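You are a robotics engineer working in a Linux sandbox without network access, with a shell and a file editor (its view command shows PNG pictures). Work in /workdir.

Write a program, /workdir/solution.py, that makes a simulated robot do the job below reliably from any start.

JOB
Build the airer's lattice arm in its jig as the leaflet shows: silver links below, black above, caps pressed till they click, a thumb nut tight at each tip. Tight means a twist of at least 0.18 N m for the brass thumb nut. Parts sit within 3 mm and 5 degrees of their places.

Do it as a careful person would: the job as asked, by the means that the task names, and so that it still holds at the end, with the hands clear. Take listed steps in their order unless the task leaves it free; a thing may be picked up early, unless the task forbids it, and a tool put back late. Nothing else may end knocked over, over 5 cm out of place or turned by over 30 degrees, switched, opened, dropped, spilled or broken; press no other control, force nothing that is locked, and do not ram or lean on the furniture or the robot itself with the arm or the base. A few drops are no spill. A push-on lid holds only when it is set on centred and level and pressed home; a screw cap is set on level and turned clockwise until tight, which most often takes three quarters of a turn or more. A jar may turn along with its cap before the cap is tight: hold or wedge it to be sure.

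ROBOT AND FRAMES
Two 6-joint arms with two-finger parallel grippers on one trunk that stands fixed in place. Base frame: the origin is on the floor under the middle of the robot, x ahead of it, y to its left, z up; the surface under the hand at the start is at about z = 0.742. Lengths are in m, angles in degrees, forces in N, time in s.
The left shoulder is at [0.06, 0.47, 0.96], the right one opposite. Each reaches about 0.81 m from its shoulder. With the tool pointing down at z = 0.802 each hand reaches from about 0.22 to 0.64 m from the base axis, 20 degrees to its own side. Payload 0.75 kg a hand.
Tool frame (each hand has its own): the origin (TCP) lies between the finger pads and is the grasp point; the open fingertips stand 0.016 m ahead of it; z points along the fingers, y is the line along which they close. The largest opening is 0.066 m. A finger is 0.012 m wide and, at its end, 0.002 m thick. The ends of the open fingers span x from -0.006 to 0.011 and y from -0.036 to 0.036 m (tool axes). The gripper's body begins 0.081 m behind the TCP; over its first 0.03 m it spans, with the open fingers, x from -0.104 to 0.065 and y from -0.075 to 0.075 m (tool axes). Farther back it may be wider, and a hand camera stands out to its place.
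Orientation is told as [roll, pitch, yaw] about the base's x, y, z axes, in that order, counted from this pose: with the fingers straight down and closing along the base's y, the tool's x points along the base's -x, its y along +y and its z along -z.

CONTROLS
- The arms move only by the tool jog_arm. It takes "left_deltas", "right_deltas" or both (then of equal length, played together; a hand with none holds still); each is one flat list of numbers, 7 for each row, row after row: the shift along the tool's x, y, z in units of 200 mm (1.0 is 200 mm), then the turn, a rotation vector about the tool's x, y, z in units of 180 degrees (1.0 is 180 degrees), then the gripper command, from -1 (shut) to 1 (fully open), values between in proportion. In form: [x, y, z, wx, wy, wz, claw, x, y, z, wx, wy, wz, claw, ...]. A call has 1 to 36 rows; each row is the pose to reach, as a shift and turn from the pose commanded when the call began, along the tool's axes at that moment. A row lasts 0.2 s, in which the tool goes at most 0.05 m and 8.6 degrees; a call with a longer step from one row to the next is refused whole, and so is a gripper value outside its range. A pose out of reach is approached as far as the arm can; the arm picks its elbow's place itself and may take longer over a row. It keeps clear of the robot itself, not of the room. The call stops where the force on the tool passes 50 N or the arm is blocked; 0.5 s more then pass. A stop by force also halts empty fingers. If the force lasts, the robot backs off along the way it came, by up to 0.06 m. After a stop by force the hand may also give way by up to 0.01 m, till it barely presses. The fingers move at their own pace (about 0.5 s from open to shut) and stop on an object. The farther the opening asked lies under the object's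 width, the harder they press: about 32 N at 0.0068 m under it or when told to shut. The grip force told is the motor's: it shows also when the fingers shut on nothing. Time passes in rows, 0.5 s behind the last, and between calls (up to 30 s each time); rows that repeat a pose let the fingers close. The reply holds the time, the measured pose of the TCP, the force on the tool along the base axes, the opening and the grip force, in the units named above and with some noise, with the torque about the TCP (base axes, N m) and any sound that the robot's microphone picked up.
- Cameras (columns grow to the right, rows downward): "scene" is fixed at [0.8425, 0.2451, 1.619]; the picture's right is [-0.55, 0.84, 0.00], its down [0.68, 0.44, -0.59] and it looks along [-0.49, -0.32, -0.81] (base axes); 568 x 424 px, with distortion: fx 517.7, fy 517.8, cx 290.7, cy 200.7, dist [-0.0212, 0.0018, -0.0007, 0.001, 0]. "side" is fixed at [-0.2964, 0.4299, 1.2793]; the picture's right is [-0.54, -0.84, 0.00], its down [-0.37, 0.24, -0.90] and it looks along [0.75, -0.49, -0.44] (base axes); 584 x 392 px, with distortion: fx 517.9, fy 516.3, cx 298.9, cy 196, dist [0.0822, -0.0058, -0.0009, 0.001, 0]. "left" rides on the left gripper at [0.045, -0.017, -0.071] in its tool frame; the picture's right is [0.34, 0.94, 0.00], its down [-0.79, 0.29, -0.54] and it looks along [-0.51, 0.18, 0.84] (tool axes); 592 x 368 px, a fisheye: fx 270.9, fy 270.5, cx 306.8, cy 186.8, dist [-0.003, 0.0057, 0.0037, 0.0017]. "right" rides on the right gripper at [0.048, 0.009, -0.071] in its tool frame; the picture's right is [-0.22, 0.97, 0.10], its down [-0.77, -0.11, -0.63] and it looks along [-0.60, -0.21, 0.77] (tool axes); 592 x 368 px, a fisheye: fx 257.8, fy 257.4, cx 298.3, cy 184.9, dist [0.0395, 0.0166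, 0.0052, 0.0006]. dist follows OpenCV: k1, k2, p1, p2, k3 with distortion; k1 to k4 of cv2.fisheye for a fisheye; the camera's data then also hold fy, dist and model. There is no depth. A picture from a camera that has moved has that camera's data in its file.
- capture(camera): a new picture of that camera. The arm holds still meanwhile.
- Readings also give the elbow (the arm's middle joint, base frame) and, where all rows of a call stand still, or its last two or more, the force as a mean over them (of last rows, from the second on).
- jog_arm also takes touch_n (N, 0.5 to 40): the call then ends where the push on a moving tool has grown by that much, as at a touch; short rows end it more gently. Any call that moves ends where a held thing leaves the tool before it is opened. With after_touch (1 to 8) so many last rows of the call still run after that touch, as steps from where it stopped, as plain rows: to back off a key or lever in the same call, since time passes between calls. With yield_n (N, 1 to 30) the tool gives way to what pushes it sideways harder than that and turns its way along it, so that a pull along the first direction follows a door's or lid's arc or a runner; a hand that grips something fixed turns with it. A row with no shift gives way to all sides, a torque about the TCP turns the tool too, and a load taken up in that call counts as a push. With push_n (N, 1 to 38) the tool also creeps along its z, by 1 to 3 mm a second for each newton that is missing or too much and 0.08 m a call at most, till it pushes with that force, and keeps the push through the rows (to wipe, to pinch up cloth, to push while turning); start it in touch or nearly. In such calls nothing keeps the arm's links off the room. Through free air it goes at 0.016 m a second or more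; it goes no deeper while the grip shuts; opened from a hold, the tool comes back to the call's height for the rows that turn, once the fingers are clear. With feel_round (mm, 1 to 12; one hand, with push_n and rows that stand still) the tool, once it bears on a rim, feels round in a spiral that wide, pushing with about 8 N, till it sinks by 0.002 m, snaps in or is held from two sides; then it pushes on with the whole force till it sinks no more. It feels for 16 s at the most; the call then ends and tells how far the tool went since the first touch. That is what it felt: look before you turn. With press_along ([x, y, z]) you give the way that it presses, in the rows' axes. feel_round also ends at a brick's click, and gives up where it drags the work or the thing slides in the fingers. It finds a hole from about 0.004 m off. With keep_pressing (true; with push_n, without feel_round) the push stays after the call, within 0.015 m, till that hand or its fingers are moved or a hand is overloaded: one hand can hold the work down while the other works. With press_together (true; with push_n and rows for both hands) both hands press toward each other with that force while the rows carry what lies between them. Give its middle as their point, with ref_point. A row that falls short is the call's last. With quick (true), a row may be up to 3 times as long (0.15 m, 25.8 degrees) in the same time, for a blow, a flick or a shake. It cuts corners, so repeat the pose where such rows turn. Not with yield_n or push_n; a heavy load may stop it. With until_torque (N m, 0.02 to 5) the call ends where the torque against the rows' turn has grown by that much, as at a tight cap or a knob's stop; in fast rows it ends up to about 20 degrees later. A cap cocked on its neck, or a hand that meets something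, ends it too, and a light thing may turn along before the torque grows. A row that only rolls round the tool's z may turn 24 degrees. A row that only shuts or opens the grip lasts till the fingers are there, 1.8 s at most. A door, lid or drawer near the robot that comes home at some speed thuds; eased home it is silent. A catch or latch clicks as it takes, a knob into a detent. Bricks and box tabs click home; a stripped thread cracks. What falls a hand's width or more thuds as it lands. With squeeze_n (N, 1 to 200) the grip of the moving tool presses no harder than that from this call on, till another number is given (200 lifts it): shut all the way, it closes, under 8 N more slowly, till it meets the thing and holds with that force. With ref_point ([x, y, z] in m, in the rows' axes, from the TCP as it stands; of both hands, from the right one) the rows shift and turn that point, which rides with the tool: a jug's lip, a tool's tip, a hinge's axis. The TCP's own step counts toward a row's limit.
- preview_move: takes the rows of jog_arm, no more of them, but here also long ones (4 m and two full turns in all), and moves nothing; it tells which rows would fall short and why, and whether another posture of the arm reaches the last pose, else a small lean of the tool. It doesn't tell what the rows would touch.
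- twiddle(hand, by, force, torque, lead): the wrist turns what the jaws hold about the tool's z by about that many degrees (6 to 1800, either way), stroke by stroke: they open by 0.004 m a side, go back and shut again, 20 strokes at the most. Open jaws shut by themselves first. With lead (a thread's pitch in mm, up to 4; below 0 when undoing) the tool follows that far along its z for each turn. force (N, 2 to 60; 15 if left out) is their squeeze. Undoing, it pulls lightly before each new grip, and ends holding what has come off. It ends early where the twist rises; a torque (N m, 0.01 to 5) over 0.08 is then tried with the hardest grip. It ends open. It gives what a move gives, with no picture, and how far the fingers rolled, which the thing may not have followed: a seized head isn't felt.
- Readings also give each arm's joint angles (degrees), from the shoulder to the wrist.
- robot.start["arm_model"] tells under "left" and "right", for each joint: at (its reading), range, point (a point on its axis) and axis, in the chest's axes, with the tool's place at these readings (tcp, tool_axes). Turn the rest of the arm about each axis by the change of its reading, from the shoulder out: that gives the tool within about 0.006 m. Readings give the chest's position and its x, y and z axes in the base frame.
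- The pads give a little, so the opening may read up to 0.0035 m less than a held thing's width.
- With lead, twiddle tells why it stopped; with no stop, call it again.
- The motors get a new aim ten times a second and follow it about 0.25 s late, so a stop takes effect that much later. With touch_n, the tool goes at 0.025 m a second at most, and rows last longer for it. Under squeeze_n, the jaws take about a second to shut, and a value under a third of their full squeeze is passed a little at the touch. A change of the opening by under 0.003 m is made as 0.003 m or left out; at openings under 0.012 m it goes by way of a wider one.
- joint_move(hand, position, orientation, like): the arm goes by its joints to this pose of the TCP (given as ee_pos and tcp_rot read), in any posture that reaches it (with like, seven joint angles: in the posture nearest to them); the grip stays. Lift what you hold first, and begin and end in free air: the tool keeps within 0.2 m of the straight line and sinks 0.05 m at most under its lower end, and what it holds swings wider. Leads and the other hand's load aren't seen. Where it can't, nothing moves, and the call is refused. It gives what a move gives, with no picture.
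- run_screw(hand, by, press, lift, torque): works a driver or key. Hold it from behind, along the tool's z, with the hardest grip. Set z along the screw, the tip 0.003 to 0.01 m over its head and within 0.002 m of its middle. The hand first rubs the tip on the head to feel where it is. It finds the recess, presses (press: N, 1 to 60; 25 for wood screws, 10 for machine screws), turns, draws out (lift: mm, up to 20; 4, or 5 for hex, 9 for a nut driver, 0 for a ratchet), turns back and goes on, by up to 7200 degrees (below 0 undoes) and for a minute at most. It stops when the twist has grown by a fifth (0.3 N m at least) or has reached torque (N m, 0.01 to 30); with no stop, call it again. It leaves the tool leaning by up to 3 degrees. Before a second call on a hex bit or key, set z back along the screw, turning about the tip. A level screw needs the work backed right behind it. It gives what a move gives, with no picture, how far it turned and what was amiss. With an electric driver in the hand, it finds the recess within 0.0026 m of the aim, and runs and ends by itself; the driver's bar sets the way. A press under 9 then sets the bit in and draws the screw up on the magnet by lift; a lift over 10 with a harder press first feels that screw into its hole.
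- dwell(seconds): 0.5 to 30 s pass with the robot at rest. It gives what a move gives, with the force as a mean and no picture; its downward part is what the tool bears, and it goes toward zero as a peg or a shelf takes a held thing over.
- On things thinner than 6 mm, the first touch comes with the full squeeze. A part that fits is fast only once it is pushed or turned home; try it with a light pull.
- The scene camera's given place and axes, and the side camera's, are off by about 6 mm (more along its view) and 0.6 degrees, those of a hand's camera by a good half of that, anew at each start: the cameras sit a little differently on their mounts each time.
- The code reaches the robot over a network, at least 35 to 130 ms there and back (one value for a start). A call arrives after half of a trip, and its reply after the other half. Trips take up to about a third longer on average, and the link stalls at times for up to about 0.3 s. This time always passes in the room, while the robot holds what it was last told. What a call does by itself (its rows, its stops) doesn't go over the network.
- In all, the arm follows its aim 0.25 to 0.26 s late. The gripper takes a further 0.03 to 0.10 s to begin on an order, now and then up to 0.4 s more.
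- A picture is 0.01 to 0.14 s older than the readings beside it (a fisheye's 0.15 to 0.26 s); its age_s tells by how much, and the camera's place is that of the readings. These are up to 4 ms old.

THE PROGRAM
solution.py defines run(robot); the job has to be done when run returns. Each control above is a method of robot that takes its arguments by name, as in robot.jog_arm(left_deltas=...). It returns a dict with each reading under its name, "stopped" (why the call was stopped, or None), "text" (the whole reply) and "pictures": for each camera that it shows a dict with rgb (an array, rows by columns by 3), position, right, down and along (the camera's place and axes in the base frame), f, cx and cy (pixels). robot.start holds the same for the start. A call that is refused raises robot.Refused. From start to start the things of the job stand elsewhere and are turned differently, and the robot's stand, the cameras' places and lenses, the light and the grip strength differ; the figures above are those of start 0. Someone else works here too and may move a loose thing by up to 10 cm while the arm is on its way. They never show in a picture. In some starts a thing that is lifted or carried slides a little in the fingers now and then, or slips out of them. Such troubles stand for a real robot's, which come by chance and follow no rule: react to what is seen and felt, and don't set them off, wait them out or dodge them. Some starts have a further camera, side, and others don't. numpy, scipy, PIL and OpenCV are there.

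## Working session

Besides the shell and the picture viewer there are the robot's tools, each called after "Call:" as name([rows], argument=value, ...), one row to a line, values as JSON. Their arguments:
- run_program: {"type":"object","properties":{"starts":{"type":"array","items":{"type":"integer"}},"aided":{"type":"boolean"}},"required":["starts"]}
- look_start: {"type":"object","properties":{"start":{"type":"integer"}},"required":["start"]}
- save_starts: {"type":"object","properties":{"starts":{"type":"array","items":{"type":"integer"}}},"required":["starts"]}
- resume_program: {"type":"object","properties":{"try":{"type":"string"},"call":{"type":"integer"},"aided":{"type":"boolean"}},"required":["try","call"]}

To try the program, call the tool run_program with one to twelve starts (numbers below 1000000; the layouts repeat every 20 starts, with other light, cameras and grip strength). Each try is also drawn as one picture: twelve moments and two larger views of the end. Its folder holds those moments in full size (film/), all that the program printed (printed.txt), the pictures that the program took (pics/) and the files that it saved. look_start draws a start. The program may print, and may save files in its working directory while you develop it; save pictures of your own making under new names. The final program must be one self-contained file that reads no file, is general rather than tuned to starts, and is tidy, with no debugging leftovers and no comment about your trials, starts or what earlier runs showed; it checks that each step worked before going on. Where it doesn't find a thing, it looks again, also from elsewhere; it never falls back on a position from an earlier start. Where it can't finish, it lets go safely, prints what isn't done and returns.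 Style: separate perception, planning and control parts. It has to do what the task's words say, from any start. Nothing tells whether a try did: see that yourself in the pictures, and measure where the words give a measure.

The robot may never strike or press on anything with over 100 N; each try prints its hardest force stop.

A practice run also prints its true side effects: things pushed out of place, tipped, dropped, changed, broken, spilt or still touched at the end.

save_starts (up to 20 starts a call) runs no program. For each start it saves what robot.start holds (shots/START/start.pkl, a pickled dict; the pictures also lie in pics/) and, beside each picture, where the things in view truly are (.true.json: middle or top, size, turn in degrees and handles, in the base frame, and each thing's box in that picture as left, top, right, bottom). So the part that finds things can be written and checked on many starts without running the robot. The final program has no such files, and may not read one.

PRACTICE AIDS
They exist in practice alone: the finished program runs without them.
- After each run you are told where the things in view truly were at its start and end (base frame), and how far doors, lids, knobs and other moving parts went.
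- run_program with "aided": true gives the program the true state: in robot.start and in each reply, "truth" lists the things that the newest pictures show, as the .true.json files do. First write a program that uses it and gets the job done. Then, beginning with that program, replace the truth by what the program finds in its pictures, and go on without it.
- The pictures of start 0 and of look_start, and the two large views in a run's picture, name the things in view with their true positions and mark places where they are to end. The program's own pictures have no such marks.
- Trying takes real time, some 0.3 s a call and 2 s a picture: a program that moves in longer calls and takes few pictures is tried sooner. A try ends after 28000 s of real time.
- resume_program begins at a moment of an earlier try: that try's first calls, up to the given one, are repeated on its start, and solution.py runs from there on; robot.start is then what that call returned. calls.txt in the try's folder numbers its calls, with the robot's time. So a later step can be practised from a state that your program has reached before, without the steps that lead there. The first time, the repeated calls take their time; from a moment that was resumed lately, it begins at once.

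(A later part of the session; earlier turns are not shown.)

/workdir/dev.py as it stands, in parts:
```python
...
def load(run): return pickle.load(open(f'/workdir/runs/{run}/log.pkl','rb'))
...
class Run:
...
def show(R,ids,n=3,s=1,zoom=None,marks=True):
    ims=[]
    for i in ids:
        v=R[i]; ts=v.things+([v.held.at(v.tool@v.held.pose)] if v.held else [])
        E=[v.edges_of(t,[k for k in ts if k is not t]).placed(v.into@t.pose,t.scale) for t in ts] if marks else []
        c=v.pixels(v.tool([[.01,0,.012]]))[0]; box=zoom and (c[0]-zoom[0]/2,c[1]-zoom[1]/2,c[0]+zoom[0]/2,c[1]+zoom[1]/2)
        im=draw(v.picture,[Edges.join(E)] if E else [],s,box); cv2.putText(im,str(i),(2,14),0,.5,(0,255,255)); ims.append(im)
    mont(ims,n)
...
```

```bash
cd /workdir && cat src/40_control.py e9.py e10.py rec.py
```

```text
# =============================================================================
# Control
# =============================================================================

class Interrupted(Failed):
    """A call ended before its last row."""


class Friction:
    """How far a joint's command has to lie from where the joint is to come to rest."""

    FORWARD = np.array([0.13, -0.25, 0.05, 0.16, 0.2, 0.18]) * DEG
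    BACKWARD = np.array([-0.13, -2.6, -0.75, -0.16, -0.2, -0.18]) * DEG
    SCATTER = np.array([0.07, 0.07, 0.17, 0.14, 0.16, 0.2]) * DEG

    def __init__(self, arm):
        self.arm = arm
        self.forward, self.backward = self.FORWARD.copy(), self.BACKWARD.copy()
        self.drift = np.zeros(6)

    def lead(self, q, ways):
        """The lead at posture q for joints that go forward (1) or backward (-1), or stay (0)."""
        _, points, axes = self.arm.frames(q)
        upper, fore, tool = np.cross([unit(points[2] - points[1]), axes[3], axes[5]], -UP)
        sag = -DEG * np.array([0, (1.2 * upper + 0.8 * fore + 0.16 * tool) @ axes[1] - 1.6,
                               (1.2 * fore + 0.24 * tool) @ axes[2] - 1.08,
                               0.55 * tool @ axes[3], 0.45 * tool @ axes[4], 0])
        resting = np.maximum((self.forward + self.backward) / 2, self.forward - 0.6 * DEG)
        return sag + self.drift + np.select([ways > 0, ways < 0], [self.forward, self.backward], resting)

    def learn(self, before, after, aim, ways):
        """Takes in how the joints came to rest after a free move."""
        surplus = np.clip(aim - after - self.lead(after, ways), -0.5 * DEG, 0.5 * DEG)
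        moved = (after - before) * ways > 0.06 * DEG
        surplus *= moved | (surplus * ways > 0)
        self.drift = 0.8 * self.drift + 0.3 * surplus
        self.forward += 0.1 * surplus * (ways > 0) + 0.01 * (self.FORWARD - self.forward)
        self.backward += 0.1 * surplus * (ways < 0) + 0.01 * (self.BACKWARD - self.backward)


class Hand:
    """Moves one hand to true poses, making up for the joints' friction and sag."""

    STIFFNESS = np.array([100.0, 100.0, 60.0, 20.0, 20.0, 10.0])

    def __init__(self, robot, side, calibration):
        self.robot, self.side, self.calibration = robot, side, calibration
        self.arm = calibration.arms[side]
        self.friction = Friction(self.arm)
        self.claw = 1.0
        self.trim = Pose()
        self._read(robot.start)
        self.aim, self.aim_known = self.joints, False

    @property
    def pose(self):
        return self.trim @ self.calibration.tool(self.side, self.joints)

    def seen_at(self, pose):
        """Corrects the hand's pose, for moves nearby, by what its camera showed."""
        self.trim = pose @ self.calibration.tool(self.side, self.joints).inverse()

    def _posture(self, pose):
        return self.calibration.joints(self.side, self.trim.inverse() @ pose)

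    def _rates(self, focus):
        return jacobian(lambda turns: (self.pose @ Pose(focus)).step_to(
            self.trim @ self.calibration.tool(self.side, self.joints + turns) @ Pose(focus)), np.zeros(6), [1e-5] * 6)[1]

    def _read(self, reply):
        self.joints = self.arm.read_joints(reply)
        self.opening = reply[self.side + "_gripper_width"]
        self.force = np.array(reply[self.side + "_force"])
        self.moment = np.array(reply[self.side + "_moment"])
        self.text = reply["text"]

    def _lose_aim(self):
        self.aim, self.aim_known = self.joints + self.friction.lead(self.joints, np.zeros(6)), False

    def _regain_aim(self):
        """Makes the commanded pose known again by an absolute move on the spot."""
        pose = self.arm.pose(self.aim)
        angles = Rotation.from_matrix(pose.R @ rot_y(np.pi)).as_euler("xyz", degrees=True)
        try:
            reply = self.robot.joint_move(hand=self.side, position=pose.p.tolist(), orientation=angles.tolist())
        except self.robot.Refused:
            return
        self._read(reply)
        self.aim_known = not reply["stopped"]

    def _play(self, aims, rest=0):
        """Commands these joint angles one after the other, then rests for some rows."""
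        rows, last = [], self.aim
        for aim in aims:
            step = self.arm.pose(last).step_to(self.arm.pose(aim))
            count = int(max(norm(step[:3]) / 0.045, norm(step[3:]) / (8 * DEG))) + 1
            rows += list(np.linspace(last, aim, count + 1)[1:])
            last = aim
        rows += [last] * rest
        for first in range(0, len(rows), 36):
            start, deltas = self.arm.pose(self.aim).inverse(), []
            for aim in rows[first:first + 36]:
                step = start @ self.arm.pose(aim)
                deltas += np.round(np.r_[step.p / 0.2, rotvec(step.R) / np.pi, self.claw], 8).tolist()
            reply = self.robot.jog_arm(**{self.side + "_deltas": deltas})
            self._read(reply)
            self.aim = aim
            if reply["stopped"] or "out of reach" in reply["text"]:
                self._lose_aim()
                raise Interrupted(f"the {self.side} hand was stopped: {reply['stopped'] or 'out of reach'}")

    def _follow(self, path, rest):
        """Takes the joints along a path of postures."""
        aims, last, ways = [], self.joints, np.zeros(6)
        turned_at = self.joints
        for q in path:
            new = np.where(abs(q - last) > 0.03 * DEG, np.sign(q - last), ways)
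            turned_at = np.where(new != ways, last, turned_at)
            if not aims:
                aims.append(last + self.friction.lead(last, new))
            aims.append(q + self.friction.lead(q, new))
            last, ways = q, new
        self._play(aims, rest)
        self.friction.learn(turned_at, self.joints, self.aim, ways * (abs(last - turned_at) > 0.5 * DEG))

    def travel(self, goal):
        """Goes through free air to a pose, turning about the vertical the way that the wrist allows."""
        if not self.aim_known:
            self._regain_aim()
        self.trim = Pose()
        start, turns = self.pose, self._posture(goal) - self.joints
        by_joints = turns[0] - turns[5]
        yaw = by_joints + wrap(Pose(R=goal.R @ start.R.T).yaw - by_joints)
        tilt = rotvec(rot_z(-yaw) @ goal.R @ start.R.T)
        count = int(max(norm(goal.p - start.p) / 0.025, np.hypot(yaw, norm(tilt)) / (5 * DEG))) + 2
        shares = (1 - np.cos(np.linspace(0, np.pi, count + 1)[1:])) / 2
        self._follow([self._posture(Pose(start.p + share * (goal.p - start.p),
                                         rot_z(share * yaw) @ rot(share * tilt) @ start.R))
                      for share in shares], rest=2)

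    def glide(self, goal, focus=(0, 0, 0), pace=0.008, rest=1):
        """Moves to a pose so that the focus, a point of the tool, goes in a straight line."""
        start, end = self.pose @ Pose(focus), goal @ Pose(focus)
        step = start.step_to(end)
        count = int(max(norm(step[:3]) / pace, norm(step[3:]) / (4 * DEG))) + 1
        poses = (start.nudged(step * k / count) @ Pose(focus).inverse() for k in range(1, count + 1))
        self._follow([self._posture(pose) for pose in poses], rest)

    def miss(self, goal, focus):
        """The shift of the focus and the turn that are left to a goal."""
        return (self.pose @ Pose(focus)).step_to(goal @ Pose(focus))

    def nudge(self, miss, focus, tolerance, free=True):
        """One small move, by those joints that make up most of the miss for the least scatter."""
        rates = self._rates(focus) / tolerance[:, None]
        wanted = miss / tolerance
        best, turns = np.inf, None
        for chosen in grid(*[[0, 1]] * 6)[1:]:
            part = rates * chosen
            trial = np.linalg.solve(part.T @ part + np.eye(6) / (4 * DEG) ** 2, part.T @ wanted)
            cost = np.sum((part @ trial - wanted) ** 2) + np.sum((part * Friction.SCATTER) ** 2)
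            if cost < best:
                best, turns = cost, trial
        before, ways = self.joints, np.sign(turns)
        self._play([before + turns + self.friction.lead(before, ways)])
        if free:
            self.friction.learn(before, self.joints, self.aim, ways)

    def settle(self, goal, focus, tolerance, tries=20):
        """Nudges until the miss is within the tolerance, which widens slowly; tells if it got there."""
        for attempt in range(tries):
            miss = self.miss(goal, focus)
            share = miss / tolerance
            dbg('  settle',miss[:3]*1e3,miss[3:]/DEG)
            if max(norm(share[:2]), abs(share[2:]).max()) < 1 + 0.6 * attempt / tries:
                return True
            self.nudge(miss, focus, tolerance)
        return False

    def sink(self, goal, focus, tolerance, stride=2.5 * MM):
        """Goes down toward a goal in short steps until something bears the hand; tells the height left."""
        stalls, miss = 0, self.miss(goal, focus)
        while stalls < 3 and miss[2] < 1.5 * MM:
            before = miss[2]
            miss[2] = -stride * (1 + 0.7 * stalls)
            self.nudge(miss, focus, tolerance, free=False)
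            miss = self.miss(goal, focus)
            dbg('  sink',miss[:3]*1e3,miss[3:]/DEG,self.force)
            stalls = stalls + 1 if miss[2] - before < 0.5 * MM else 0
        return -miss[2]

    def open_to(self, opening):
        self.claw = float(np.clip(2 * opening / HandCamera.FULL_OPENING - 1, -1, 1))
        self._play([self.aim], rest=2)

    def rest(self):
        self._play([self.aim])


class Job:
    CRUISE = 0.055
    def __init__(self, robot):
        self.robot=robot; st=robot.start
        views=[View(p,p.told) for p in (Picture(st['pictures'][c]) for c in('scene','side') if c in st['pictures'])]
        self.cal=Calibration({s:ArmModel(s,st) for s in SIDES},find_jig(views,.757))
        self.hands={s:Hand(robot,s,self.cal) for s in SIDES}; self.cameras={s:HandCamera(s,st,self.cal) for s in SIDES}
        self.things=[]; self.fitted=[]; self.busy=None
        for s in SIDES: self.cameras[s].view(st['pictures'][s],self.hands[s].joints,self.hands[s].opening,())
        for s in SIDES: self.park(s)
        V={}
        for s,g in zip(SIDES,(1,-1)):
            V[s]=[]
            for x,y,z,hd,ln in((-.01,.05,.12,-45,22),(0,.12,.09,-90,15),(.0,.15,.08,45,0),(-.13,.07,.17,0,-6),(-.03,.28,.18,0,-16),(-.04,.34,.14,-90,0)):
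                self.use(s).travel(pointing((x,g*y,z),g*hd*DEG,ln*DEG)); V[s].append(self.look(s))
        L,R=V['left'],V['right']; self.board=B=Board(L[3:5]+R[3:5],self.cal.jig)
        for sh,vs,n in((LONG_SILVER,[L[5],L[4]],2),(SHORT_SILVER,[L[5],L[4]],2),(LONG_BLACK,[R[5],R[4]],2),(SHORT_BLACK,[R[5],R[4]],2),(CAP,[R[3],L[3]],8),(CAP,[L[3],R[3]],8),(NUT,[L[4],L[3]],1),(NUT,[R[4],R[3]],1)):
            for g in itertools.islice(glimpses(sh,vs[-1],B,B.top+B.RAIL_HEIGHT*sh.is_link,self.things),n):
                S=Sighting(g,vs,self.things,spread(5,1 if sh.is_link else 5,.1,4)); t=S.thing; t.views=list(vs)
                if S.share<.7: continue
                if sh.has_stud:
                    b=[np.mean(vs[-1].looks(t.point(j+np.outer([.010,.014,.018],UP)))@BRASS) for j in sh.joints]; dbg('stud',b)
                    if b[0]>b[1]: t.pose=t.pose@Pose(R=rot_z(np.pi))
                self.things.append(t); dbg('found',sh.name,ps(t.pose),S.share)
    def park(self,s):
        g=1 if s=='left' else -1
        self.hands[s].travel(self.cal.base()@pointing((.3,g*.36,.93),-g*20*DEG,0))
    def use(self,s):
        if self.busy not in(None,s): self.park(self.busy)
        self.busy=s; return self.hands[s]
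    def look(self,s,held=None):
        h=self.hands[s]; C=self.cameras[s]; v=C.view(self.robot.capture(camera=s)['pictures'][s],h.joints,h.opening,self.things,held); h.seen_at(v.tool)
        d=self.cal.tool(s,h.joints).step_to(v.tool)
        dbg('look',s,C.saw_jig,C.fit.count,round(C.fit.share,2),d[:3]*1e3,d[3:]/DEG); keep(v,self.things,held); return v
    def confirm(self,t,v,doubt=None):
        S=Sighting(t,t.views+[v],[k for k in self.things if k is not t],spread(1,.5,.2,1) if doubt is None else doubt,((4,2),(2,)) if doubt is None else((8,4),(3,2)))
        dbg('confirm',t.shape.name,S.count,round(S.share,2),round(S.last_share,2),S.step[:3]*1e3,S.step[3:]/DEG); t.pose=S.thing.pose; t.views.append(v)
    def track(self,s,held):
        v=self.look(s,held); S=Sighting(held.at(v.tool@held.pose),[v],(),spread(.3,.05,.05,.3),((2.5,2),))
        dbg('track',S.count,round(S.share,2),S.step[:3]*1e3,S.step[3:]/DEG,'sd',S.doubt[:3]*1e3,S.doubt[3:]/DEG); held.pose=v.tool.inverse()@S.thing.pose
    def above(self,tool): return tool.raised(self.CRUISE-tool(Fingers.END*UP)[2])
    def take(self,t,tr):
        s=tr.side; h=self.use(s); t.pose=tr.thing.pose; focus=tr.grip.inverse()(t.shape.height/2*UP); pad=np.r_[.003,0,.011]
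        h.claw=1.0
        h.travel(self.above(t.pose@tr.grip@Pose((.015*t.shape.is_link,0,0)))); self.confirm(t,self.look(s))
        h.open_to(Planner.opening(t)); tool=t.pose@tr.grip
        h.glide(tool.raised(.016)); h.settle(tool.raised(.016),pad,spread(1.2,3,1.5,1.5))
        h.glide(tool.raised(.003),pace=.004); h.settle(tool,pad,spread(.6,.5,1,1))
        P=h.pose.inverse()@t.pose; dbg('before',ps(P)); pt=P(tr.grip(pad)); R=P.R
        if t.shape.is_link: R=R@rot_z(-R[1,0]/R[1,1])
        held=t.at(Pose(pt*[1,0,1],R)@Pose(-tr.grip(pad)))
        h.open_to(0); dbg('shut',h.opening*1e3,2e3*t.shape.radius*t.scale,h.miss(tool,pad)[:3]*1e3)
        self.things.remove(t)
        h.glide(tool.raised(.012),pace=.004); self.track(s,held)
        h.glide(self.above(tool)); dbg('held',ps(held.pose),h.opening*1e3)
        return held
    def put(self,s,held,goal,entry):
        h=self.hands[s]; tol=spread(.4,1,.8,.35) if held.shape.is_link else spread(.35,1,1.5,10)
        h.travel(self.above(goal.pose@held.pose.inverse()))
        tool=goal.pose@held.pose.inverse()
        h.glide(tool.raised(entry+.007),held.pose.p); self.track(s,held)
        tool=goal.pose@held.pose.inverse(); f=held.pose.p
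        h.settle(tool.raised(entry+.004),f,tol*2)
        h.settle(tool.raised(entry+.002),f,tol)
        left=h.sink(tool,f,tol); dbg('left',left*1e3); self.track(s,held)
    def release(self,s,held):
        h=self.hands[s]; t=held.at(h.pose@held.pose); t.views=[]; tool=h.pose
        h.nudge(np.r_[0,0,-1e-5,0,0,0],held.pose.p,spread(.01,.01,.01,.01),False)
        h.open_to(Planner.opening(t)); h.glide(tool.raised(.02),pace=.005); h.claw=1.0; h.glide(self.above(tool)); self.things.append(t)
        self.confirm(t,self.look(s),spread(2,2,1,2)); return t
    def move(self,sh,c,stop=False):
        P=Planner(self.cal); g=seat(sh,c,self.cal.scale)
        if not isinstance(sh,SilverLink):
            pins=np.concatenate([t.point(t.shape.joints) for t in self.fitted if isinstance(t.shape,SilverLink)]); Q=np.array([pins[np.argmin(norm(pins-j))] for j in g.point(sh.joints)])
            d=Q[-1]-Q[0]; g.pose=Pose(np.r_[Q.mean(0)[:2],g.pose.p[2]],rot_z(np.arctan2(d[1],d[0]))); dbg('pins',((Q-g.point(sh.joints))[:,:2]*1e3).ravel())
        while True:
            opts=[]
            for t in self.things:
                if t.shape is sh and t not in self.fitted:
                    O=Obstacles(self.board,[k for k in self.things if k is not t]); W=P.ways(t,O); tr=P.transfer(W,g,O); opts.append((tr.cost,tr,t,True))
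                    if tr.cost>9 and sh.is_link and len(sh.joints)==2: tr=P.relay(W,g,O); opts.append((tr.cost+5,tr,t,False))
            _,tr,t,final=min(opts,key=lambda o:o[0]); dbg('=== PLAN',sh.name,c,tr.side,round(tr.cost,1),'lean',180-tr.grip.tilt/DEG,tr.grip.p*1e3,final,ps(tr.goal.pose))
            held=self.take(t,tr); goal=tr.goal
            entry=0 if not final else (.0052 if isinstance(sh,SilverLink) else .013 if sh is NUT else .0104 if sh is CAP else .017 if sh is SHORT_BLACK else .0144)*g.scale
            if not final and isinstance(sh,BlackLink): entry=.004
            self.put(tr.side,held,goal,entry)
            if stop: return tr.side,held,goal
            t=self.release(tr.side,held); d=goal.pose.step_to(t.pose); dbg('RESULT',d[:3]*1e3,d[3:]/DEG)
            if final: self.fitted.append(t); return
def run(robot):
    J=Job(robot)
    for sh,c in list(zip([LONG_SILVER]*2+[SHORT_SILVER]*2+[LONG_BLACK]*2+[SHORT_BLACK]*2,SILVER_SEATS+BLACK_SEATS)):
        J.move(sh,c)
    snapshot(J)
def run(robot):
    J=restore(robot,'/workdir/runs/011_start0/snap364.pkl')
    def state(h,tool,f,tag): m=h.miss(tool,f); dbg(tag,m[:3]*1e3,m[3:]/DEG,h.force,h.moment,h.opening*1e3)
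    for c,mode in(((-1,2),'own'),((0,1),'push'),((-1,-2),'none')):
        s,held,goal=J.move(CAP,[c],True); h=J.hands[s]; tool=goal.pose@held.pose.inverse(); f=held.pose.p
        if mode=='own':
            K=np.array([43,265,227,78,37,10.4]); 
            for F in(5,10,15,20,25,30,35):
                tau=h._rates(f).T@np.r_[0,0,-F,0,0,0]; q=h._posture(tool.raised(-h.miss(tool,f)[2]))
                h._play([q+tau/K+h.friction.lead(q,np.sign(tau)*(abs(tau)>.3))],1); state(h,tool,f,F); dbg((h.aim-h.joints)/DEG,tau)
            h._play([h.joints+h.friction.lead(h.joints,np.zeros(6))])
        if mode=='push':
            for F in(10,20,30):
                r=robot.jog_arm(**{s+'_deltas':[0,0,0,0,0,0,-1]*10},push_n=F,press_along=(h.pose.R.T@-UP).tolist()); h._read(r); state(h,tool,f,F)
            h._lose_aim(); h._regain_aim(); state(h,tool,f,'relaxed')
        J.track(s,held); t=J.release(s,held); J.fitted.append(t); dbg('RESULT',goal.pose.step_to(t.pose)[:3]*1e3)
    s,held,goal=J.move(NUT,[(0,3)],True); h=J.hands[s]; tool=goal.pose@held.pose.inverse(); f=held.pose.p
    for k in range(4):
        r=robot.twiddle(hand=s,by=360,force=20,torque=.3,lead=1); h._read(r); state(h,tool,f,'tw'); dbg(h.joints/DEG); J.look(s)
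    snapshot(J)

# ---- dev recorder ----
import pickle as _pk, time as _tm, traceback as _tb
np.set_printoptions(precision=2,suppress=True,linewidth=200)
_OUT=open('dev.txt','w')
def dbg(*a): print(f'[{len(Rec.log)-1}]',*a,file=_OUT,flush=True)
class Rec:
    log=[]
    def __init__(s,robot): s.r=robot; s.start=robot.start; s.Refused=robot.Refused; s.log.append(('start',{},robot.start))
    def __getattr__(s,name):
        def call(**k):
            try: r=getattr(s.r,name)(**k)
            except s.r.Refused as e: dbg('REFUSED',name,e); raise
            s.log.append((name,k,r))
            extra=[l for l in r['text'].split('\n') if not l.startswith(('time_s','left_','right_','chest','taken')) and 'joints allow' not in l]
            if extra or r['stopped']: dbg('TEXT',name,extra,r['stopped'])
            return r
        return call
_run=run
def run(robot):
    try: _run(Rec(robot))
    except Exception: dbg(_tb.format_exc()); print(_tb.format_exc()[-600:])
    finally: dbg('cpu',_tm.process_time()); _pk.dump(Rec.log,open('log.pkl','wb'))
def ps(p): return '(%.1f %.1f %.1f y%.1f t%.1f)'%(*(p.p*1e3),p.yaw/DEG,p.tilt/DEG)
_KEEP={}
def _raw(t): return t and (t.shape.name,t.pose.p,t.pose.R,t.scale)
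def keep(v,things,held):
    _KEEP[len(Rec.log)-1]=dict(cam=(v.camera.p,v.camera.R),tool=(v.tool.p,v.tool.R),things=[_raw(t) for t in things],held=_raw(held),usable=np.packbits(v.picture.usable),white=v.picture.white)
    _pk.dump(_KEEP,open('keep.pkl','wb'))
class _P(_pk.Pickler):
    def persistent_id(s,o):
        if isinstance(o,Rec): return 'robot'
        if isinstance(o,type) and globals().get(o.__name__) is o: return o.__name__
        for n in('JIG','CAP','NUT','LONG_SILVER','SHORT_SILVER','LONG_BLACK','SHORT_BLACK'):
            if o is globals()[n]: return n
def snapshot(J):
    for t in J.fitted: t.views=[]
    for c in J.cameras.values(): c.finger_pictures=[None]*9
    with open(f'snap{len(Rec.log)-1}.pkl','wb') as f: _P(f).dump(J)
    dbg('SNAP')
def restore(robot,path):
    class U(_pk.Unpickler):
        def persistent_load(s,n): return robot if n=='robot' else globals()[n]
    return U(open(path,'rb')).load()
```

```bash
cd /workdir && cat dev.py; cat t11.py; ls runs; ls runs/012_start0
```

```text
import glob,pickle,sys,json,os
for _f in sorted(glob.glob('/workdir/src/*.py')): exec(compile(open(_f).read(),_f,'exec'))
np.set_printoptions(precision=2,suppress=True,linewidth=200)
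def start(i): return pickle.load(open(f'/workdir/shots/{i}/start.pkl','rb'))
def truth(i):
    T={}
    for f in glob.glob(f'/workdir/shots/{i}/pics/*.true.json'):
        for t in json.load(open(f))['things']: T[(t['name'],tuple(t['centre']))]=t
    return list(T.values())
def readpose(r,side): return Pose(r[side+'_ee_pos'],Rotation.from_euler('xyz',r[side+'_tcp_rot'],degrees=True).as_matrix()@np.diag([-1.,1,-1]))
def draw(pic,edges_list,s=2,box=None,g=.7,agrees=None):
    im=(255*(np.clip(pic.rgb[:,:,::-1],0,255)/255.)**g).astype(np.uint8)
    im[pic.usable==0]=im[pic.usable==0]*.6+np.array([40,0,40])
    x0,y0,x1,y1=[int(v) for v in (box if box is not None else (0,0,im.shape[1],im.shape[0]))]
    im=cv2.warpAffine(im,np.array([[s,0,(.5-x0)*s-.5],[0,s,(.5-y0)*s-.5]],float),(int((x1-x0)*s),int((y1-y0)*s)),flags=cv2.INTER_CUBIC)
    for k,e in enumerate(edges_list):
        uv=(pic.project(e.points if hasattr(e,'points') else e)-[x0,y0]+.5)*s-.5
        for j,(u,v) in enumerate(uv):
            col=[(0,255,0),(0,255,255),(255,0,255),(255,255,0)][k%4]
            if agrees is not None and k==0 and not agrees[j]: col=(0,0,255)
            if abs(u)<5000 and abs(v)<5000: cv2.circle(im,(int(u*16),int(v*16)),14,col,-1,cv2.LINE_AA,4)
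    return im
def mont(ims,n,out='/workdir/v/a.png'):
    ims=list(ims); h=max(i.shape[0] for i in ims); w=max(i.shape[1] for i in ims)
    ims=[np.pad(i,((0,h-i.shape[0]),(0,w-i.shape[1]),(0,0))) for i in ims]
    while len(ims)%n: ims.append(ims[0]*0)
    cv2.imwrite(out,np.vstack([np.hstack(ims[i:i+n]) for i in range(0,len(ims),n)]))
def load(run): return pickle.load(open(f'/workdir/runs/{run}/log.pkl','rb'))
def replay_views(run,upto=None):
    """calibration and views (dict call index -> view) of a logged run"""
    L=load(run); st=L[0][2]
    fixed=[View(p,p.told) for p in (Picture(st['pictures'][c]) for c in('scene','side') if c in st['pictures'])]
    cal=Calibration({s:ArmModel(s,st) for s in SIDES},find_jig(fixed,.757))
    C={s:HandCamera(s,st,cal) for s in SIDES}; items=[(s,s,st['pictures'][s],st) for s in SIDES]; last=st
    for i,(n,k,r) in enumerate(L[:upto]):
        if n=='capture':
            if k['camera'] in SIDES: items.append((i,k['camera'],r['pictures'][k['camera']],last))
        elif 'left_ee_pos' in r: last=r
    V={}
    for rep in range(2):
        for i,s,d,r in (items[:14] if rep==0 else items):
            V[i]=C[s].view(d,cal.arms[s].read_joints(r),r[s+'_gripper_width'],()); V[i].side=s; V[i].saw=C[s].saw_jig
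    return cal,V,L
def ortho(view,frame,x0,x1,y0,y1,z,cell=.001):
    xs=np.arange(x1,x0,-cell); ys=np.arange(y1,y0,-cell); P=frame(grid(xs,ys,[z]).reshape(len(xs),len(ys),3))
    px=view.pixels(P); im=sample(view.picture.rgb,px)*view.picture.shows(px)[...,None]
    return (255*(np.clip(im[:,:,::-1],0,255)/255.)**.7).astype(np.uint8).copy()
SV=(1,2,3,4,5,11,12,13,15,35)
def survey(i):
    cal,V,T=pickle.load(open(f'/workdir/sv/{i}.pkl','rb'))
    for v in V: v.picture.rgb=v.picture.rgb.astype(np.float32)
    return cal,V,T
def tthings(cal,T):
    out=[]
    for t in T:
        sh={'long silver link':LONG_SILVER,'short silver link':SHORT_SILVER,'long black link':LONG_BLACK,'short black link':SHORT_BLACK,'red pivot cap':CAP,'brass thumb nut':NUT}.get(t['name'])
        if sh: 
            th=Thing(sh,cal.base()@Pose(np.r_[t['centre'][:2],t['foot_top_z'][0]-sh.foot*cal.scale],rot_z(t['yaw']*DEG)),cal.scale); th.t=t; out.append(th)
    return out
def commands(L,side):
    """per call: (index, commanded joints, measured joints, reply)"""
    A=ArmModel(side,L[0][2]); cmd=None; out=[]
    for i,(n,k,r) in enumerate(L):
        if n=='joint_move' and k['hand']==side: cmd=readpose({side+'_ee_pos':k['position'],side+'_tcp_rot':k['orientation']},side)
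        elif n=='jog_arm' and side+'_deltas' in k and cmd:
            d=np.array(k[side+'_deltas'][-7:]); cmd=cmd@Pose(d[:3]*.2,rot(d[3:6]*np.pi))
            if r['stopped'] or len(k)>1+('squeeze_n' in k): cmd=None; continue
        else:
            if k.get('hand')==side: cmd=None
            continue
        out.append((i,A.joints(cmd),A.read_joints(r),r))
    return A,out
def dbg(*a): pass
SH={s.name:s for s in(CAP,NUT,LONG_SILVER,SHORT_SILVER,LONG_BLACK,SHORT_BLACK)}
def ps(p): return '(%.1f %.1f %.1f y%.1f t%.1f)'%(*(p.p*1e3),p.yaw/DEG,p.tilt/DEG)
class Run:
    def __init__(s,run): s.L=load(run); s.K=pickle.load(open(f'/workdir/runs/{run}/keep.pkl','rb'))
    def __getitem__(s,i):
        k=s.K[i]; n,kw,r=s.L[i]; p=Picture(r['pictures'][kw['camera']],k['white']); p.usable=np.unpackbits(k['usable'])[:p.usable.size].reshape(p.usable.shape)
        v=View(p,Pose(*k['cam']),Pose(*k['tool'])); T=lambda t:t and Thing(SH[t[0]],Pose(t[1],t[2]),t[3])
        v.things=[T(t) for t in k['things']]; v.held=T(k['held']); v.side=kw['camera']; return v
def show(R,ids,n=3,s=1,zoom=None,marks=True):
    ims=[]
    for i in ids:
        v=R[i]; ts=v.things+([v.held.at(v.tool@v.held.pose)] if v.held else [])
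        E=[v.edges_of(t,[k for k in ts if k is not t]).placed(v.into@t.pose,t.scale) for t in ts] if marks else []
        c=v.pixels(v.tool([[.01,0,.012]]))[0]; box=zoom and (c[0]-zoom[0]/2,c[1]-zoom[1]/2,c[0]+zoom[0]/2,c[1]+zoom[1]/2)
        im=draw(v.picture,[Edges.join(E)] if E else [],s,box); cv2.putText(im,str(i),(2,14),0,.5,(0,255,255)); ims.append(im)
    mont(ims,n)
def zoom(v,pt,w=120,h=110,s=3.5,E=(),g=.7):
    c=v.pixels(np.array([pt]))[0]; return draw(v.picture,E,s,(c[0]-w/2,c[1]-h/2,c[0]+w/2,c[1]+h/2),g)
from dev import *
import copy
def reshape(sh,d):
    s=copy.copy(sh); s.radius=sh.radius+d[0]; s.height=sh.height+d[1]
    if hasattr(sh,'hole'): s.hole=sh.hole+d[2]
    s.joints=sh.joints*(1+d[3]/PITCH)
    s.body=Prism(s.joints[0],s.joints[-1],s.radius,0,s.height); return s
def ba(th,views,others):
    x=np.zeros(8)
    for reaches in((5,3),(2,1.5)):
        def mk(x): return Thing(reshape(th.shape,x[4:]),th.pose.nudged(np.r_[x[:3],0,0,x[3]]),th.scale)
        t=mk(x); seen=[(v,v.edges_of(t,others)) for v in views]; seen=[(v,e) for v,e in seen if len(e)>10]; x0=x.copy()
        if len(seen)<2: return
        def model(x):
            out=[]; d=x[4:]-x0[4:]
            for v,e in seen:
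                P=e.points.copy(); j=t.shape.joints[np.argmin(norm(P[:,None,:2]-t.shape.joints[:,:2]),1)]; hole=norm((P-j)[:,:2])<.005
                P+=e.outward*np.where(hole,d[2],d[0])[:,None]; P[:,2]*=1+d[1]/t.shape.height; P+=j*d[3]/PITCH
                out.append((v.picture,Edges(P,e.along,e.outward,e.contrast).placed(v.into@mk(x).pose,t.scale)))
            return out
        f=Fit(model,np.r_[[.005]*3,.05,[.002]*4],reaches,x); x=f.x
    t=mk(x); return [t.pose.p[2]*1e3,(t.pose.p[2]+t.shape.height*t.scale)*1e3,t.shape.radius*1e3,t.shape.height*1e3,getattr(t.shape,'hole',0)*1e3,x[7]*1e3,f.share]
if __name__=='__main__':
  R={}
  for i in SV:
    cal,V,T=survey(i); B=Board([V[2],V[3],V[8],V[9]],cal.jig); known=[]
    for sh,vs,n in((LONG_SILVER,[7,2],2),(SHORT_SILVER,[7,2],2),(LONG_BLACK,[13,8],2),(SHORT_BLACK,[13,8],2),(CAP,[9,3],8),(CAP,[3,9],8),(NUT,[2,3],1),(NUT,[8,9],1)):
        for g in itertools.islice(glimpses(sh,V[vs[-1]],B,B.top+B.RAIL_HEIGHT*(len(sh.joints)>1),known),n):
            S=Sighting(g,[V[k] for k in vs],known,spread(5,5,.1,4))
            if S.share>.7 and B.beyond(S.thing.pose.p)<0: known.append(S.thing)
    D={}
    for t in known:
        r=ba(t,[v for v in V[2:] if norm(v.camera.p-t.pose.p)<.33],[k for k in known if k is not t])
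        if r: D.setdefault(t.shape.name.replace('long ','').replace('short ',''),[]).append(r)
    for k in D: R.setdefault(k,[]).append(np.r_[i,cal.scale,np.median(D[k],0)])
  for k in R: print(k,'start scale z top radius height hole dpitch share'); print(np.array(R[k]))
003_start0
004_start0
004_start1
005_start0
006_start0
006_start1
006_start12
007_start0
008_start0
009_start1
009_start11
009_start12
009_start13
009_start15
009_start2
009_start3
009_start35
009_start4
009_start5
010_start0
011_start0
011_start1
011_start4
012_start0
calls.txt
dev.txt
film
film.png
keep.pkl
log.pkl
pics
printed.txt
snap212.pkl
solution.py
```

```bash
cd /workdir && grep -v "settle" runs/012_start0/dev.txt | cut -c1-220 | tail -120
```

```text
[55] TEXT jog_arm ['heard: snap'] None
[55] 5 [0.05 1.28 2.39] [0.11 0.05 0.35] [ 6.3 -9.2 12.7] [ 0.18  0.05 -0.06] 13.5
[55] [ 0.06  0.01  0.58 -0.01  0.21 -0.36] [-0.    2.57  1.32 -0.03 -0.02  0.  ]
[56] 10 [0.16 1.11 2.51] [0.31 0.27 0.07] [ 7.1 -9.4 16.3] [ 0.16  0.18 -0.03] 13.5
[56] [ 0.08  0.91  0.48 -0.06  0.62 -0.04] [-0.01  5.15  2.65 -0.03 -0.    0.  ]
[57] 15 [0.36 1.1  2.6 ] [0.34 0.2  0.14] [ 2.9 -4.9 19. ] [-0.13 -0.26 -0.1 ] 13.6
[57] [ 0.06  1.48  0.79  0.01  0.64 -0.17] [-0.01  7.73  3.98 -0.05  0.01 -0.  ]
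[58] 20 [0.65 0.98 3.28] [0.34 0.19 0.15] [  9.  -10.7  19.6] [0.2  0.06 0.03] 13.299999999999999
[58] [ 0.07  2.03  1.03  0.01  0.74 -0.17] [-0.01 10.3   5.31 -0.07  0.02 -0.  ]
[59] 25 [0.69 0.95 3.49] [0.33 0.25 0.08] [ 12.8 -14.4  27.9] [ 0.25  0.09 -0.06] 13.299999999999999
[59] [ 0.09  2.66  1.31 -0.06  0.76 -0.04] [-0.01 12.86  6.63 -0.08  0.02 -0.  ]
[60] 30 [0.81 0.98 3.59] [0.35 0.21 0.06] [ 5.8 -8.7 31.1] [ 0.03 -0.24  0.03] 13.299999999999999
[60] [ 0.08  3.23  1.64 -0.03  0.75 -0.06] [-0.02 15.44  7.95 -0.1   0.03 -0.  ]
[61] 35 [0.81 0.97 3.68] [0.35 0.21 0.06] [ 5.6 -8.1 33.4] [-0.05 -0.29  0.01] 13.299999999999999
[61] [ 0.08  3.78  1.97 -0.04  0.75 -0.06] [-0.02 18.01  9.27 -0.12  0.03 -0.  ]
[62] TEXT jog_arm ['heard: pop'] None
[63] look left True 80 1.0 [-0.18 -0.06  0.16] [-0.05  0.01 -0.05]
[63] track 18 1.0 [ 0.02 -0.35  0.  ] [-0.  0. -0.] sd [0.14 0.11 0.05] [0.05 0.05 0.3 ]
[68] look left True 145 1.0 [-0.27  0.15 -0.19] [ 0.04  0.04 -0.03]
[68] confirm cap 22 0.76 0.76 [ 1.55 -3.44  2.36] [0.06 0.13 0.  ]
[68] RESULT [ 1.04 -4.24 -0.29]
[68] pins [0. 0.]
[68] === PLAN cap [(0, 1)] left 1.5 lean 10.000000000000028 [ 1.24  0.   19.31] True (0.4 56.5 21.6 y-45.0 t0.0)
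[70] look left True 149 0.91 [ 0.48  0.36 -0.11] [ 0.13 -0.02  0.08]
[70] confirm cap 86 0.91 0.98 [ 0.25 -0.73  0.87] [-0.   -0.01 -0.  ]
[76] before (4.9 0.3 18.6 y-179.9 t169.8)
[77] shut 13.299999999999999 14.783023319901337 [-0.32  1.57  0.01]
[79] look left True 55 0.81 [0.32 0.1  0.38] [ 0.01 -0.08  0.02]
[79] track 12 0.57 [ 0.22 -0.39  0.01] [-0. -0. -0.] sd [0.18 0.14 0.05] [0.05 0.05 0.3 ]
[80] held (4.5 -0.0 18.7 y-179.9 t169.8) 13.299999999999999
[83] look left True 129 1.0 [-0.04 -0.25  0.03] [-0.01 -0.03 -0.01]
[83] track 18 0.9 [ 0.27 -0.09  0.  ] [-0. -0.  0.] sd [0.16 0.14 0.05] [0.05 0.05 0.3 ]
[91]   sink [  0.9    0.12 -12.05] [-0.3  -0.61 -2.92] [ 2.6 -3.   2.1]
[92]   sink [  0.18  -0.25 -10.36] [-0.48 -0.44 -2.38] [-2.5  2.3  1.8]
[93]   sink [ -1.27   0.73 -10.42] [-0.19 -0.07 -2.36] [-4.5  4.7  2.2]
[94]   sink [-1.41  1.32 -9.17] [ 0.2  -0.31 -4.84] [-0.4  0.2  2.2]
[95]   sink [-0.81  0.62 -7.79] [ 0.13 -0.59 -5.87] [-3.   4.9  1.3]
[96]   sink [-1.04  0.86 -7.61] [ 0.22 -0.55 -6.2 ] [ 1.5 -2.8  3.1]
[97]   sink [-0.18 -0.23 -4.17] [-0.06 -0.86 -6.85] [-4.2  4.9  2.1]
[98]   sink [-0.57  0.4  -3.25] [ 0.15 -0.78 -7.17] [-4.5  5.5  0.5]
[99]   sink [-0.54  0.42 -3.25] [ 0.18 -0.82 -7.18] [-4.3  4.5  2.1]
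[100]   sink [-0.45  0.43 -2.81] [ 0.14 -0.86 -7.19] [-2.4  2.7  1.2]
[101]   sink [-0.17  0.16  0.16] [-0.04 -0.92 -6.8 ] [-7.   7.6  3.7]
[102]   sink [-0.6   0.74  0.1 ] [ 0.   -0.88 -6.18] [-4.   4.4  3.7]
[103]   sink [-0.79  0.64  0.2 ] [-0.29 -0.78 -5.67] [-4.5  5.3  5. ]
[104]   sink [-0.95  0.79  0.28] [-0.21 -0.85 -5.84] [-12.1  14.1   8.1]
[104] left -0.28358454080659734
[105] look left True 120 0.95 [-0.25 -0.21  0.1 ] [ 0.02 -0.02 -0.06]
[105] track 20 1.0 [0.26 0.03 0.  ] [ 0. -0. -0.] sd [0.13 0.13 0.05] [0.05 0.05 0.3 ]
[106] 10 [-1.03  0.8   0.39] [-0.23 -0.85 -5.89] [-11.1  12.2  11.8] [0.34 0.25 0.01] 13.299999999999999
[107] TEXT jog_arm ['heard: snap'] None
[107] 20 [-2.17  1.5   2.33] [-0.01 -0.71 -6.09] [-13.4  16.   20.6] [ 0.49  0.39 -0.01] 13.2
[108] 30 [-5.64  4.44  2.47] [ 0.86  0.01 -6.05] [-18.5  22.2  29.2] [0.62 0.48 0.02] 13.4
[109] relaxed [-5.28  3.83  1.63] [ 0.73 -0.11 -6.03] [-7.6  8.8  1.4] [-0.05 -0.23  0.  ] 13.4
[110] look left True 122 1.0 [-0.66  0.1  -0.17] [0.05 0.07 0.  ]
[110] track 0 0.0 [-0.  0. -0.] [ 0.  0. -0.] sd [0.3  0.3  0.05] [0.05 0.05 0.3 ]
[115] look left True 131 0.98 [-0.61 -0.09  0.14] [-0.05  0.06 -0.02]
[115] confirm cap 30 1.0 1.0 [-3.36  3.15 -0.53] [-0.06  0.01  0.01]
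[115] RESULT [ 1.41 -0.34 -2.44]
[115] pins [0. 0.]
[115] === PLAN cap [(-1, -2)] right 0.0 lean 0.0 [ 3.47  0.   18.1 ] True (-47.5 -114.0 21.6 y45.0 t0.0)
[118] look right True 220 0.99 [ 0.07 -0.1   0.06] [-0.02  0.01  0.06]
[118] confirm cap 77 0.89 0.89 [ 0.05  0.14 -0.15] [ 0.01 -0.04  0.  ]
[142] before (4.0 0.1 19.3 y179.9 t179.7)
[143] shut 0.0 14.783023319901337 [ 0.32 -0.62 -1.11]
[145] look right True 52 0.84 [ 0.19 -0.4   0.21] [-0.06 -0.02 -0.04]
[145] track 0 0.0 [0. 0. 0.] [0. 0. 0.] sd [0.3  0.3  0.05] [0.05 0.05 0.3 ]
[146] held (4.0 -0.0 19.3 y179.9 t179.7) 0.0
[149] look right True 128 1.0 [-0.51  0.18 -0.12] [-0.    0.05  0.02]
[149] track 0 0.0 [0. 0. 0.] [0. 0. 0.] sd [0.3  0.3  0.05] [0.05 0.05 0.3 ]
[157]   sink [ 1.97  1.72 -8.23] [ 0.48 -0.61  4.54] [-5.9 -4.4  0.5]
[158]   sink [ 1.86  1.83 -6.89] [ 0.57 -0.59  4.05] [-6.5 -6.5  7.7]
[159]   sink [ 1.63  1.61 -6.87] [ 0.53 -0.51  4.2 ] [-7.3 -6.9 13. ]
[160]   sink [ 1.37  1.48 -6.85] [ 0.46 -0.46  4.36] [-7.  -7.3 18.4]
[161]   sink [ 1.41  1.4  -6.83] [ 0.55 -0.38  4.6 ] [-8.7 -8.9 19.8]
[161] left 6.826396049056209
[162] look right True 131 1.0 [-0.81  0.13 -0.22] [-0.02  0.09  0.04]
[162] track 0 0.0 [0. 0. 0.] [0. 0. 0.] sd [0.3  0.3  0.05] [0.05 0.05 0.3 ]
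[163] look right True 131 1.0 [-0.76  0.1  -0.21] [-0.02  0.08 -0.01]
[163] track 0 0.0 [0. 0. 0.] [0. 0. 0.] sd [0.3  0.3  0.05] [0.05 0.05 0.3 ]
[168] look right True 144 1.0 [-0.59  0.23  0.11] [ 0.07  0.06 -0.  ]
[168] confirm cap 8 0.16 0.16 [-2.49 -0.84 -1.2 ] [-0.06 -0.06  0.  ]
[168] RESULT [-4.25 -2.31  5.51]
[168] pins [0. 0.]
[168] === PLAN thumb nut [(0, 3)] left 0.2 lean 0.0 [-0.   0.  18.6] True (0.2 170.6 21.6 y-90.0 t0.0)
[171] look left True 96 0.95 [ 0.08  0.15 -0.15] [0.09 0.02 0.  ]
[171] confirm thumb nut 97 0.79 0.76 [-0.02 -0.77  0.51] [ 0.   -0.01  0.  ]
[179] before (-0.4 -0.0 18.6 y179.9 t179.6)
[180] shut 21.7 24.208440872858564 [-0.29 -1.38  0.18]
[182] look left False 96 0.95 [0. 0. 0.] [ 0.  0. -0.]
[182] track 37 0.71 [ 0.9  -1.87  0.04] [ 0. -0. -0.] sd [0.1  0.09 0.05] [0.05 0.05 0.3 ]
[183] held (-2.5 -0.2 18.6 y179.9 t179.6) 21.7
[186] look left True 94 0.98 [-0.55  0.59  0.24] [0.   0.07 0.03]
[186] track 41 0.79 [-0.02 -0.32  0.01] [-0. -0. -0.] sd [0.08 0.08 0.05] [0.05 0.05 0.3 ]
[199]   sink [  0.07  -0.5  -10.88] [-0.17 -0.04 -1.45] [-3.8  3.5  1.6]
[200]   sink [-0.32 -0.42 -7.56] [-0.24 -0.01 -0.08] [-3.   3.5  1.9]
[201]   sink [-0.42 -0.26 -7.58] [-0.18 -0.02 -1.89] [-4.9  2.9  2.6]
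[202]   sink [-0.79 -0.07 -7.41] [-0.15  0.04 -0.2 ] [-2.6  2.4  7.4]
[203]   sink [-0.83 -0.14 -7.31] [-0.08 -0.04 -0.16] [-4.4  3.7  9.8]
[203] left 7.311843937121108
[204] look left True 86 0.97 [-0.65  0.65  0.23] [-0.01  0.08 -0.01]
[204] track 43 0.8 [-0.06 -0.01 -0.  ] [-0.  0.  0.] sd [0.08 0.07 0.05] [0.05 0.05 0.3 ]
[205] TEXT twiddle ['fingers rolled: 121.0', 'strokes: 4', 'stopped: the grip shut on nothing'] the grip shut on nothing
[205] tw [ 2.02  6.5  12.01] [ -0.54  -0.98 104.59] [-0.8 -1.3  0.9] [-0.12  0.01 -0.03] 26.8
[205] [-40.77  44.13  74.86  -0.42  60.07 151.02]
[206] look left True 126 0.98 [ 0.31  1.69 -0.11] [ 0.08 -0.05 -0.18]
[207] TEXT twiddle ['fingers rolled: 0.0', 'strokes: 0', 'stopped: the jaws are shut, and hold nothing'] the jaws are shut, and hold nothing
[207] tw [ 0.54  4.08 12.43] [ -0.71  -0.86 104.94] [-0.9 -1.   1.3] [-0.12  0.01 -0.06] 26.700000000000003
[207] [-40.78  44.13  74.87  -0.38  60.09 151.11]
[208] look left True 130 0.98 [ 0.19  1.36 -0.12] [ 0.05 -0.04 -0.17]
[209] TEXT twiddle ['fingers rolled: 0.0', 'strokes: 0', 'stopped: the jaws are shut, and hold nothing'] the jaws are shut, and hold nothing
[209] tw [ 0.5   3.85 12.47] [ -0.66  -0.78 105.07] [-0.8 -0.4  1.5] [-0.11  0.07 -0.02] 26.599999999999998
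[209] [-40.78  44.13  74.87  -0.38  60.09 151.21]
[210] look left True 131 0.99 [ 0.16  1.09 -0.15] [ 0.06 -0.04 -0.14]
[211] TEXT twiddle ['fingers rolled: 0.0', 'strokes: 0', 'stopped: the jaws are shut, and hold nothing'] the jaws are shut, and hold nothing
[211] tw [ 0.33  3.75 12.52] [ -0.69  -0.75 105.13] [-1.3 -1.6  1.8] [-0.1   0.05 -0.02] 26.599999999999998
[211] [-40.77  44.14  74.86  -0.35  60.09 151.25]
[212] look left True 133 0.99 [ 0.06  0.89 -0.15] [ 0.05 -0.03 -0.12]
[212] SNAP
[212] cpu 4.633798713
```

View /workdir/start0/pics/000_scene.png

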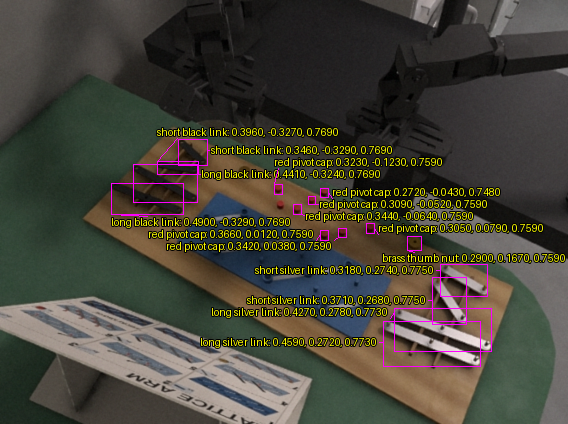

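```bash
cd /workdir && cat > t16.py <<'E'
from dev import *
R=Run('012_start0'); print(sorted(R.K))
show(R,[70,79,83,105,171,182,186,204,206],3,2.6,(190,170),marks=False)
E
python t16.py; cat runs/012_start0/printed.txt | head -30; python - <<'E'
import pickle
L=pickle.load(open('/workdir/runs/012_start0/log.pkl','rb'))
for i in (70,171,182,204,206):
    T=L[i][2].get('truth')
    for t in (T['things'] if isinstance(T,dict) else T or []):
        if 'nut' in t['name'] or ('cap' in t['name'] and i==70): print(i,t)
print(L[205][2]['text'])
print(L[204][2].keys(), L[203][2]['time_s'],L[205][2]['time_s'])
E
```

```text
[3, 29, 33, 54, 63, 68, 70, 79, 83, 105, 110, 115, 118, 145, 149, 162, 163, 168, 171, 182, 186, 204, 206, 208, 210, 212]
70 {'name': 'red pivot cap', 'centre': [0.305, 0.079, 0.759], 'size': [0.015, 0.015, 0.013], 'yaw': -165.0, 'tilt': 0, 'foot_top_z': [0.753, 0.766]}
70 {'name': 'red pivot cap', 'centre': [0.272, -0.043, 0.748], 'size': [0.015, 0.015, 0.013], 'yaw': 62.0, 'tilt': 0, 'foot_top_z': [0.742, 0.754]}
70 {'name': 'red pivot cap', 'centre': [0.309, -0.052, 0.759], 'size': [0.015, 0.015, 0.013], 'yaw': -50.0, 'tilt': 0, 'foot_top_z': [0.753, 0.766]}
70 {'name': 'red pivot cap', 'centre': [0.323, -0.123, 0.759], 'size': [0.015, 0.015, 0.013], 'yaw': -29.0, 'tilt': 0, 'foot_top_z': [0.753, 0.766]}
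70 {'name': 'red pivot cap', 'centre': [0.406, 0.084, 0.793], 'size': [0.015, 0.015, 0.013], 'yaw': -16.0, 'tilt': 27, 'foot_top_z': [0.783, 0.804]}
70 {'name': 'red pivot cap', 'centre': [0.366, 0.012, 0.759], 'size': [0.015, 0.015, 0.013], 'yaw': 56.0, 'tilt': 0, 'foot_top_z': [0.753, 0.766]}
70 {'name': 'brass thumb nut', 'centre': [0.29, 0.167, 0.759], 'size': [0.024, 0.024, 0.012], 'yaw': 177.0, 'tilt': 0, 'foot_top_z': [0.753, 0.765]}
70 {'name': 'red pivot cap', 'centre': [0.344, -0.064, 0.759], 'size': [0.015, 0.015, 0.013], 'yaw': -175.0, 'tilt': 0, 'foot_top_z': [0.753, 0.766]}
171 {'name': 'brass thumb nut', 'centre': [0.29, 0.166, 0.759], 'size': [0.024, 0.024, 0.012], 'yaw': 177.0, 'tilt': 0, 'foot_top_z': [0.753, 0.765]}
182 {'name': 'brass thumb nut', 'centre': [0.291, 0.165, 0.77], 'size': [0.024, 0.024, 0.012], 'yaw': -173.0, 'tilt': 1, 'foot_top_z': [0.764, 0.776]}
204 {'name': 'brass thumb nut', 'centre': [0.452, 0.143, 0.794], 'size': [0.024, 0.024, 0.012], 'yaw': 157.0, 'tilt': 0, 'foot_top_z': [0.788, 0.8]}
206 {'name': 'brass thumb nut', 'centre': [0.448, 0.14, 0.795], 'size': [0.024, 0.024, 0.012], 'yaw': 19.0, 'tilt': 7, 'foot_top_z': [0.787, 0.802]}
time_s: 812.3
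left_ee_pos: [0.4509, 0.1312, 0.7888]
left_tcp_rot: [0.8, 0.6, 168.4]
left_force: [-0.8, -1.3, 0.9]
left_mean force: [-1.2, -0.9, 1.61]
left_moment: [-0.12, 0.01, -0.03]
left_gripper_width: 0.0268
left_finger_force: 18.1
left_joint angles: [40.8, 44.1, 0.0, 74.9, 0.4, 60.1, -151.0]
left_elbow: [0.2499, 0.3059, 1.1341]
right_ee_pos: [0.3081, -0.3626, 0.929]
right_tcp_rot: [-3.2, -1.5, 20.4]
right_force: [1.2, 0.1, 0.3]
right_mean force: [1.22, 0.88, 0.59]
right_moment: [-0.06, 0.08, 0.02]
right_gripper_width: 0.0657
right_finger_force: 0.1
right_joint angles: [25.9, -11.3, 0.0, 128.6, -3.8, 61.6, 7.3]
right_elbow: [0.059, -0.4701, 1.2659]
chest position: [-0.0, 0.0002, 0.96]
chest axes: [[1.0, 0.0, 0.0], [0.0, 1.0, 0.0], [0.0, 0.0, 1.0]]
fingers rolled: 121.0
strokes: 4
stopped: the grip shut on nothing
dict_keys(['stopped', 'text', 'taken', 'truth', 'pictures']) 715.9 812.3
```

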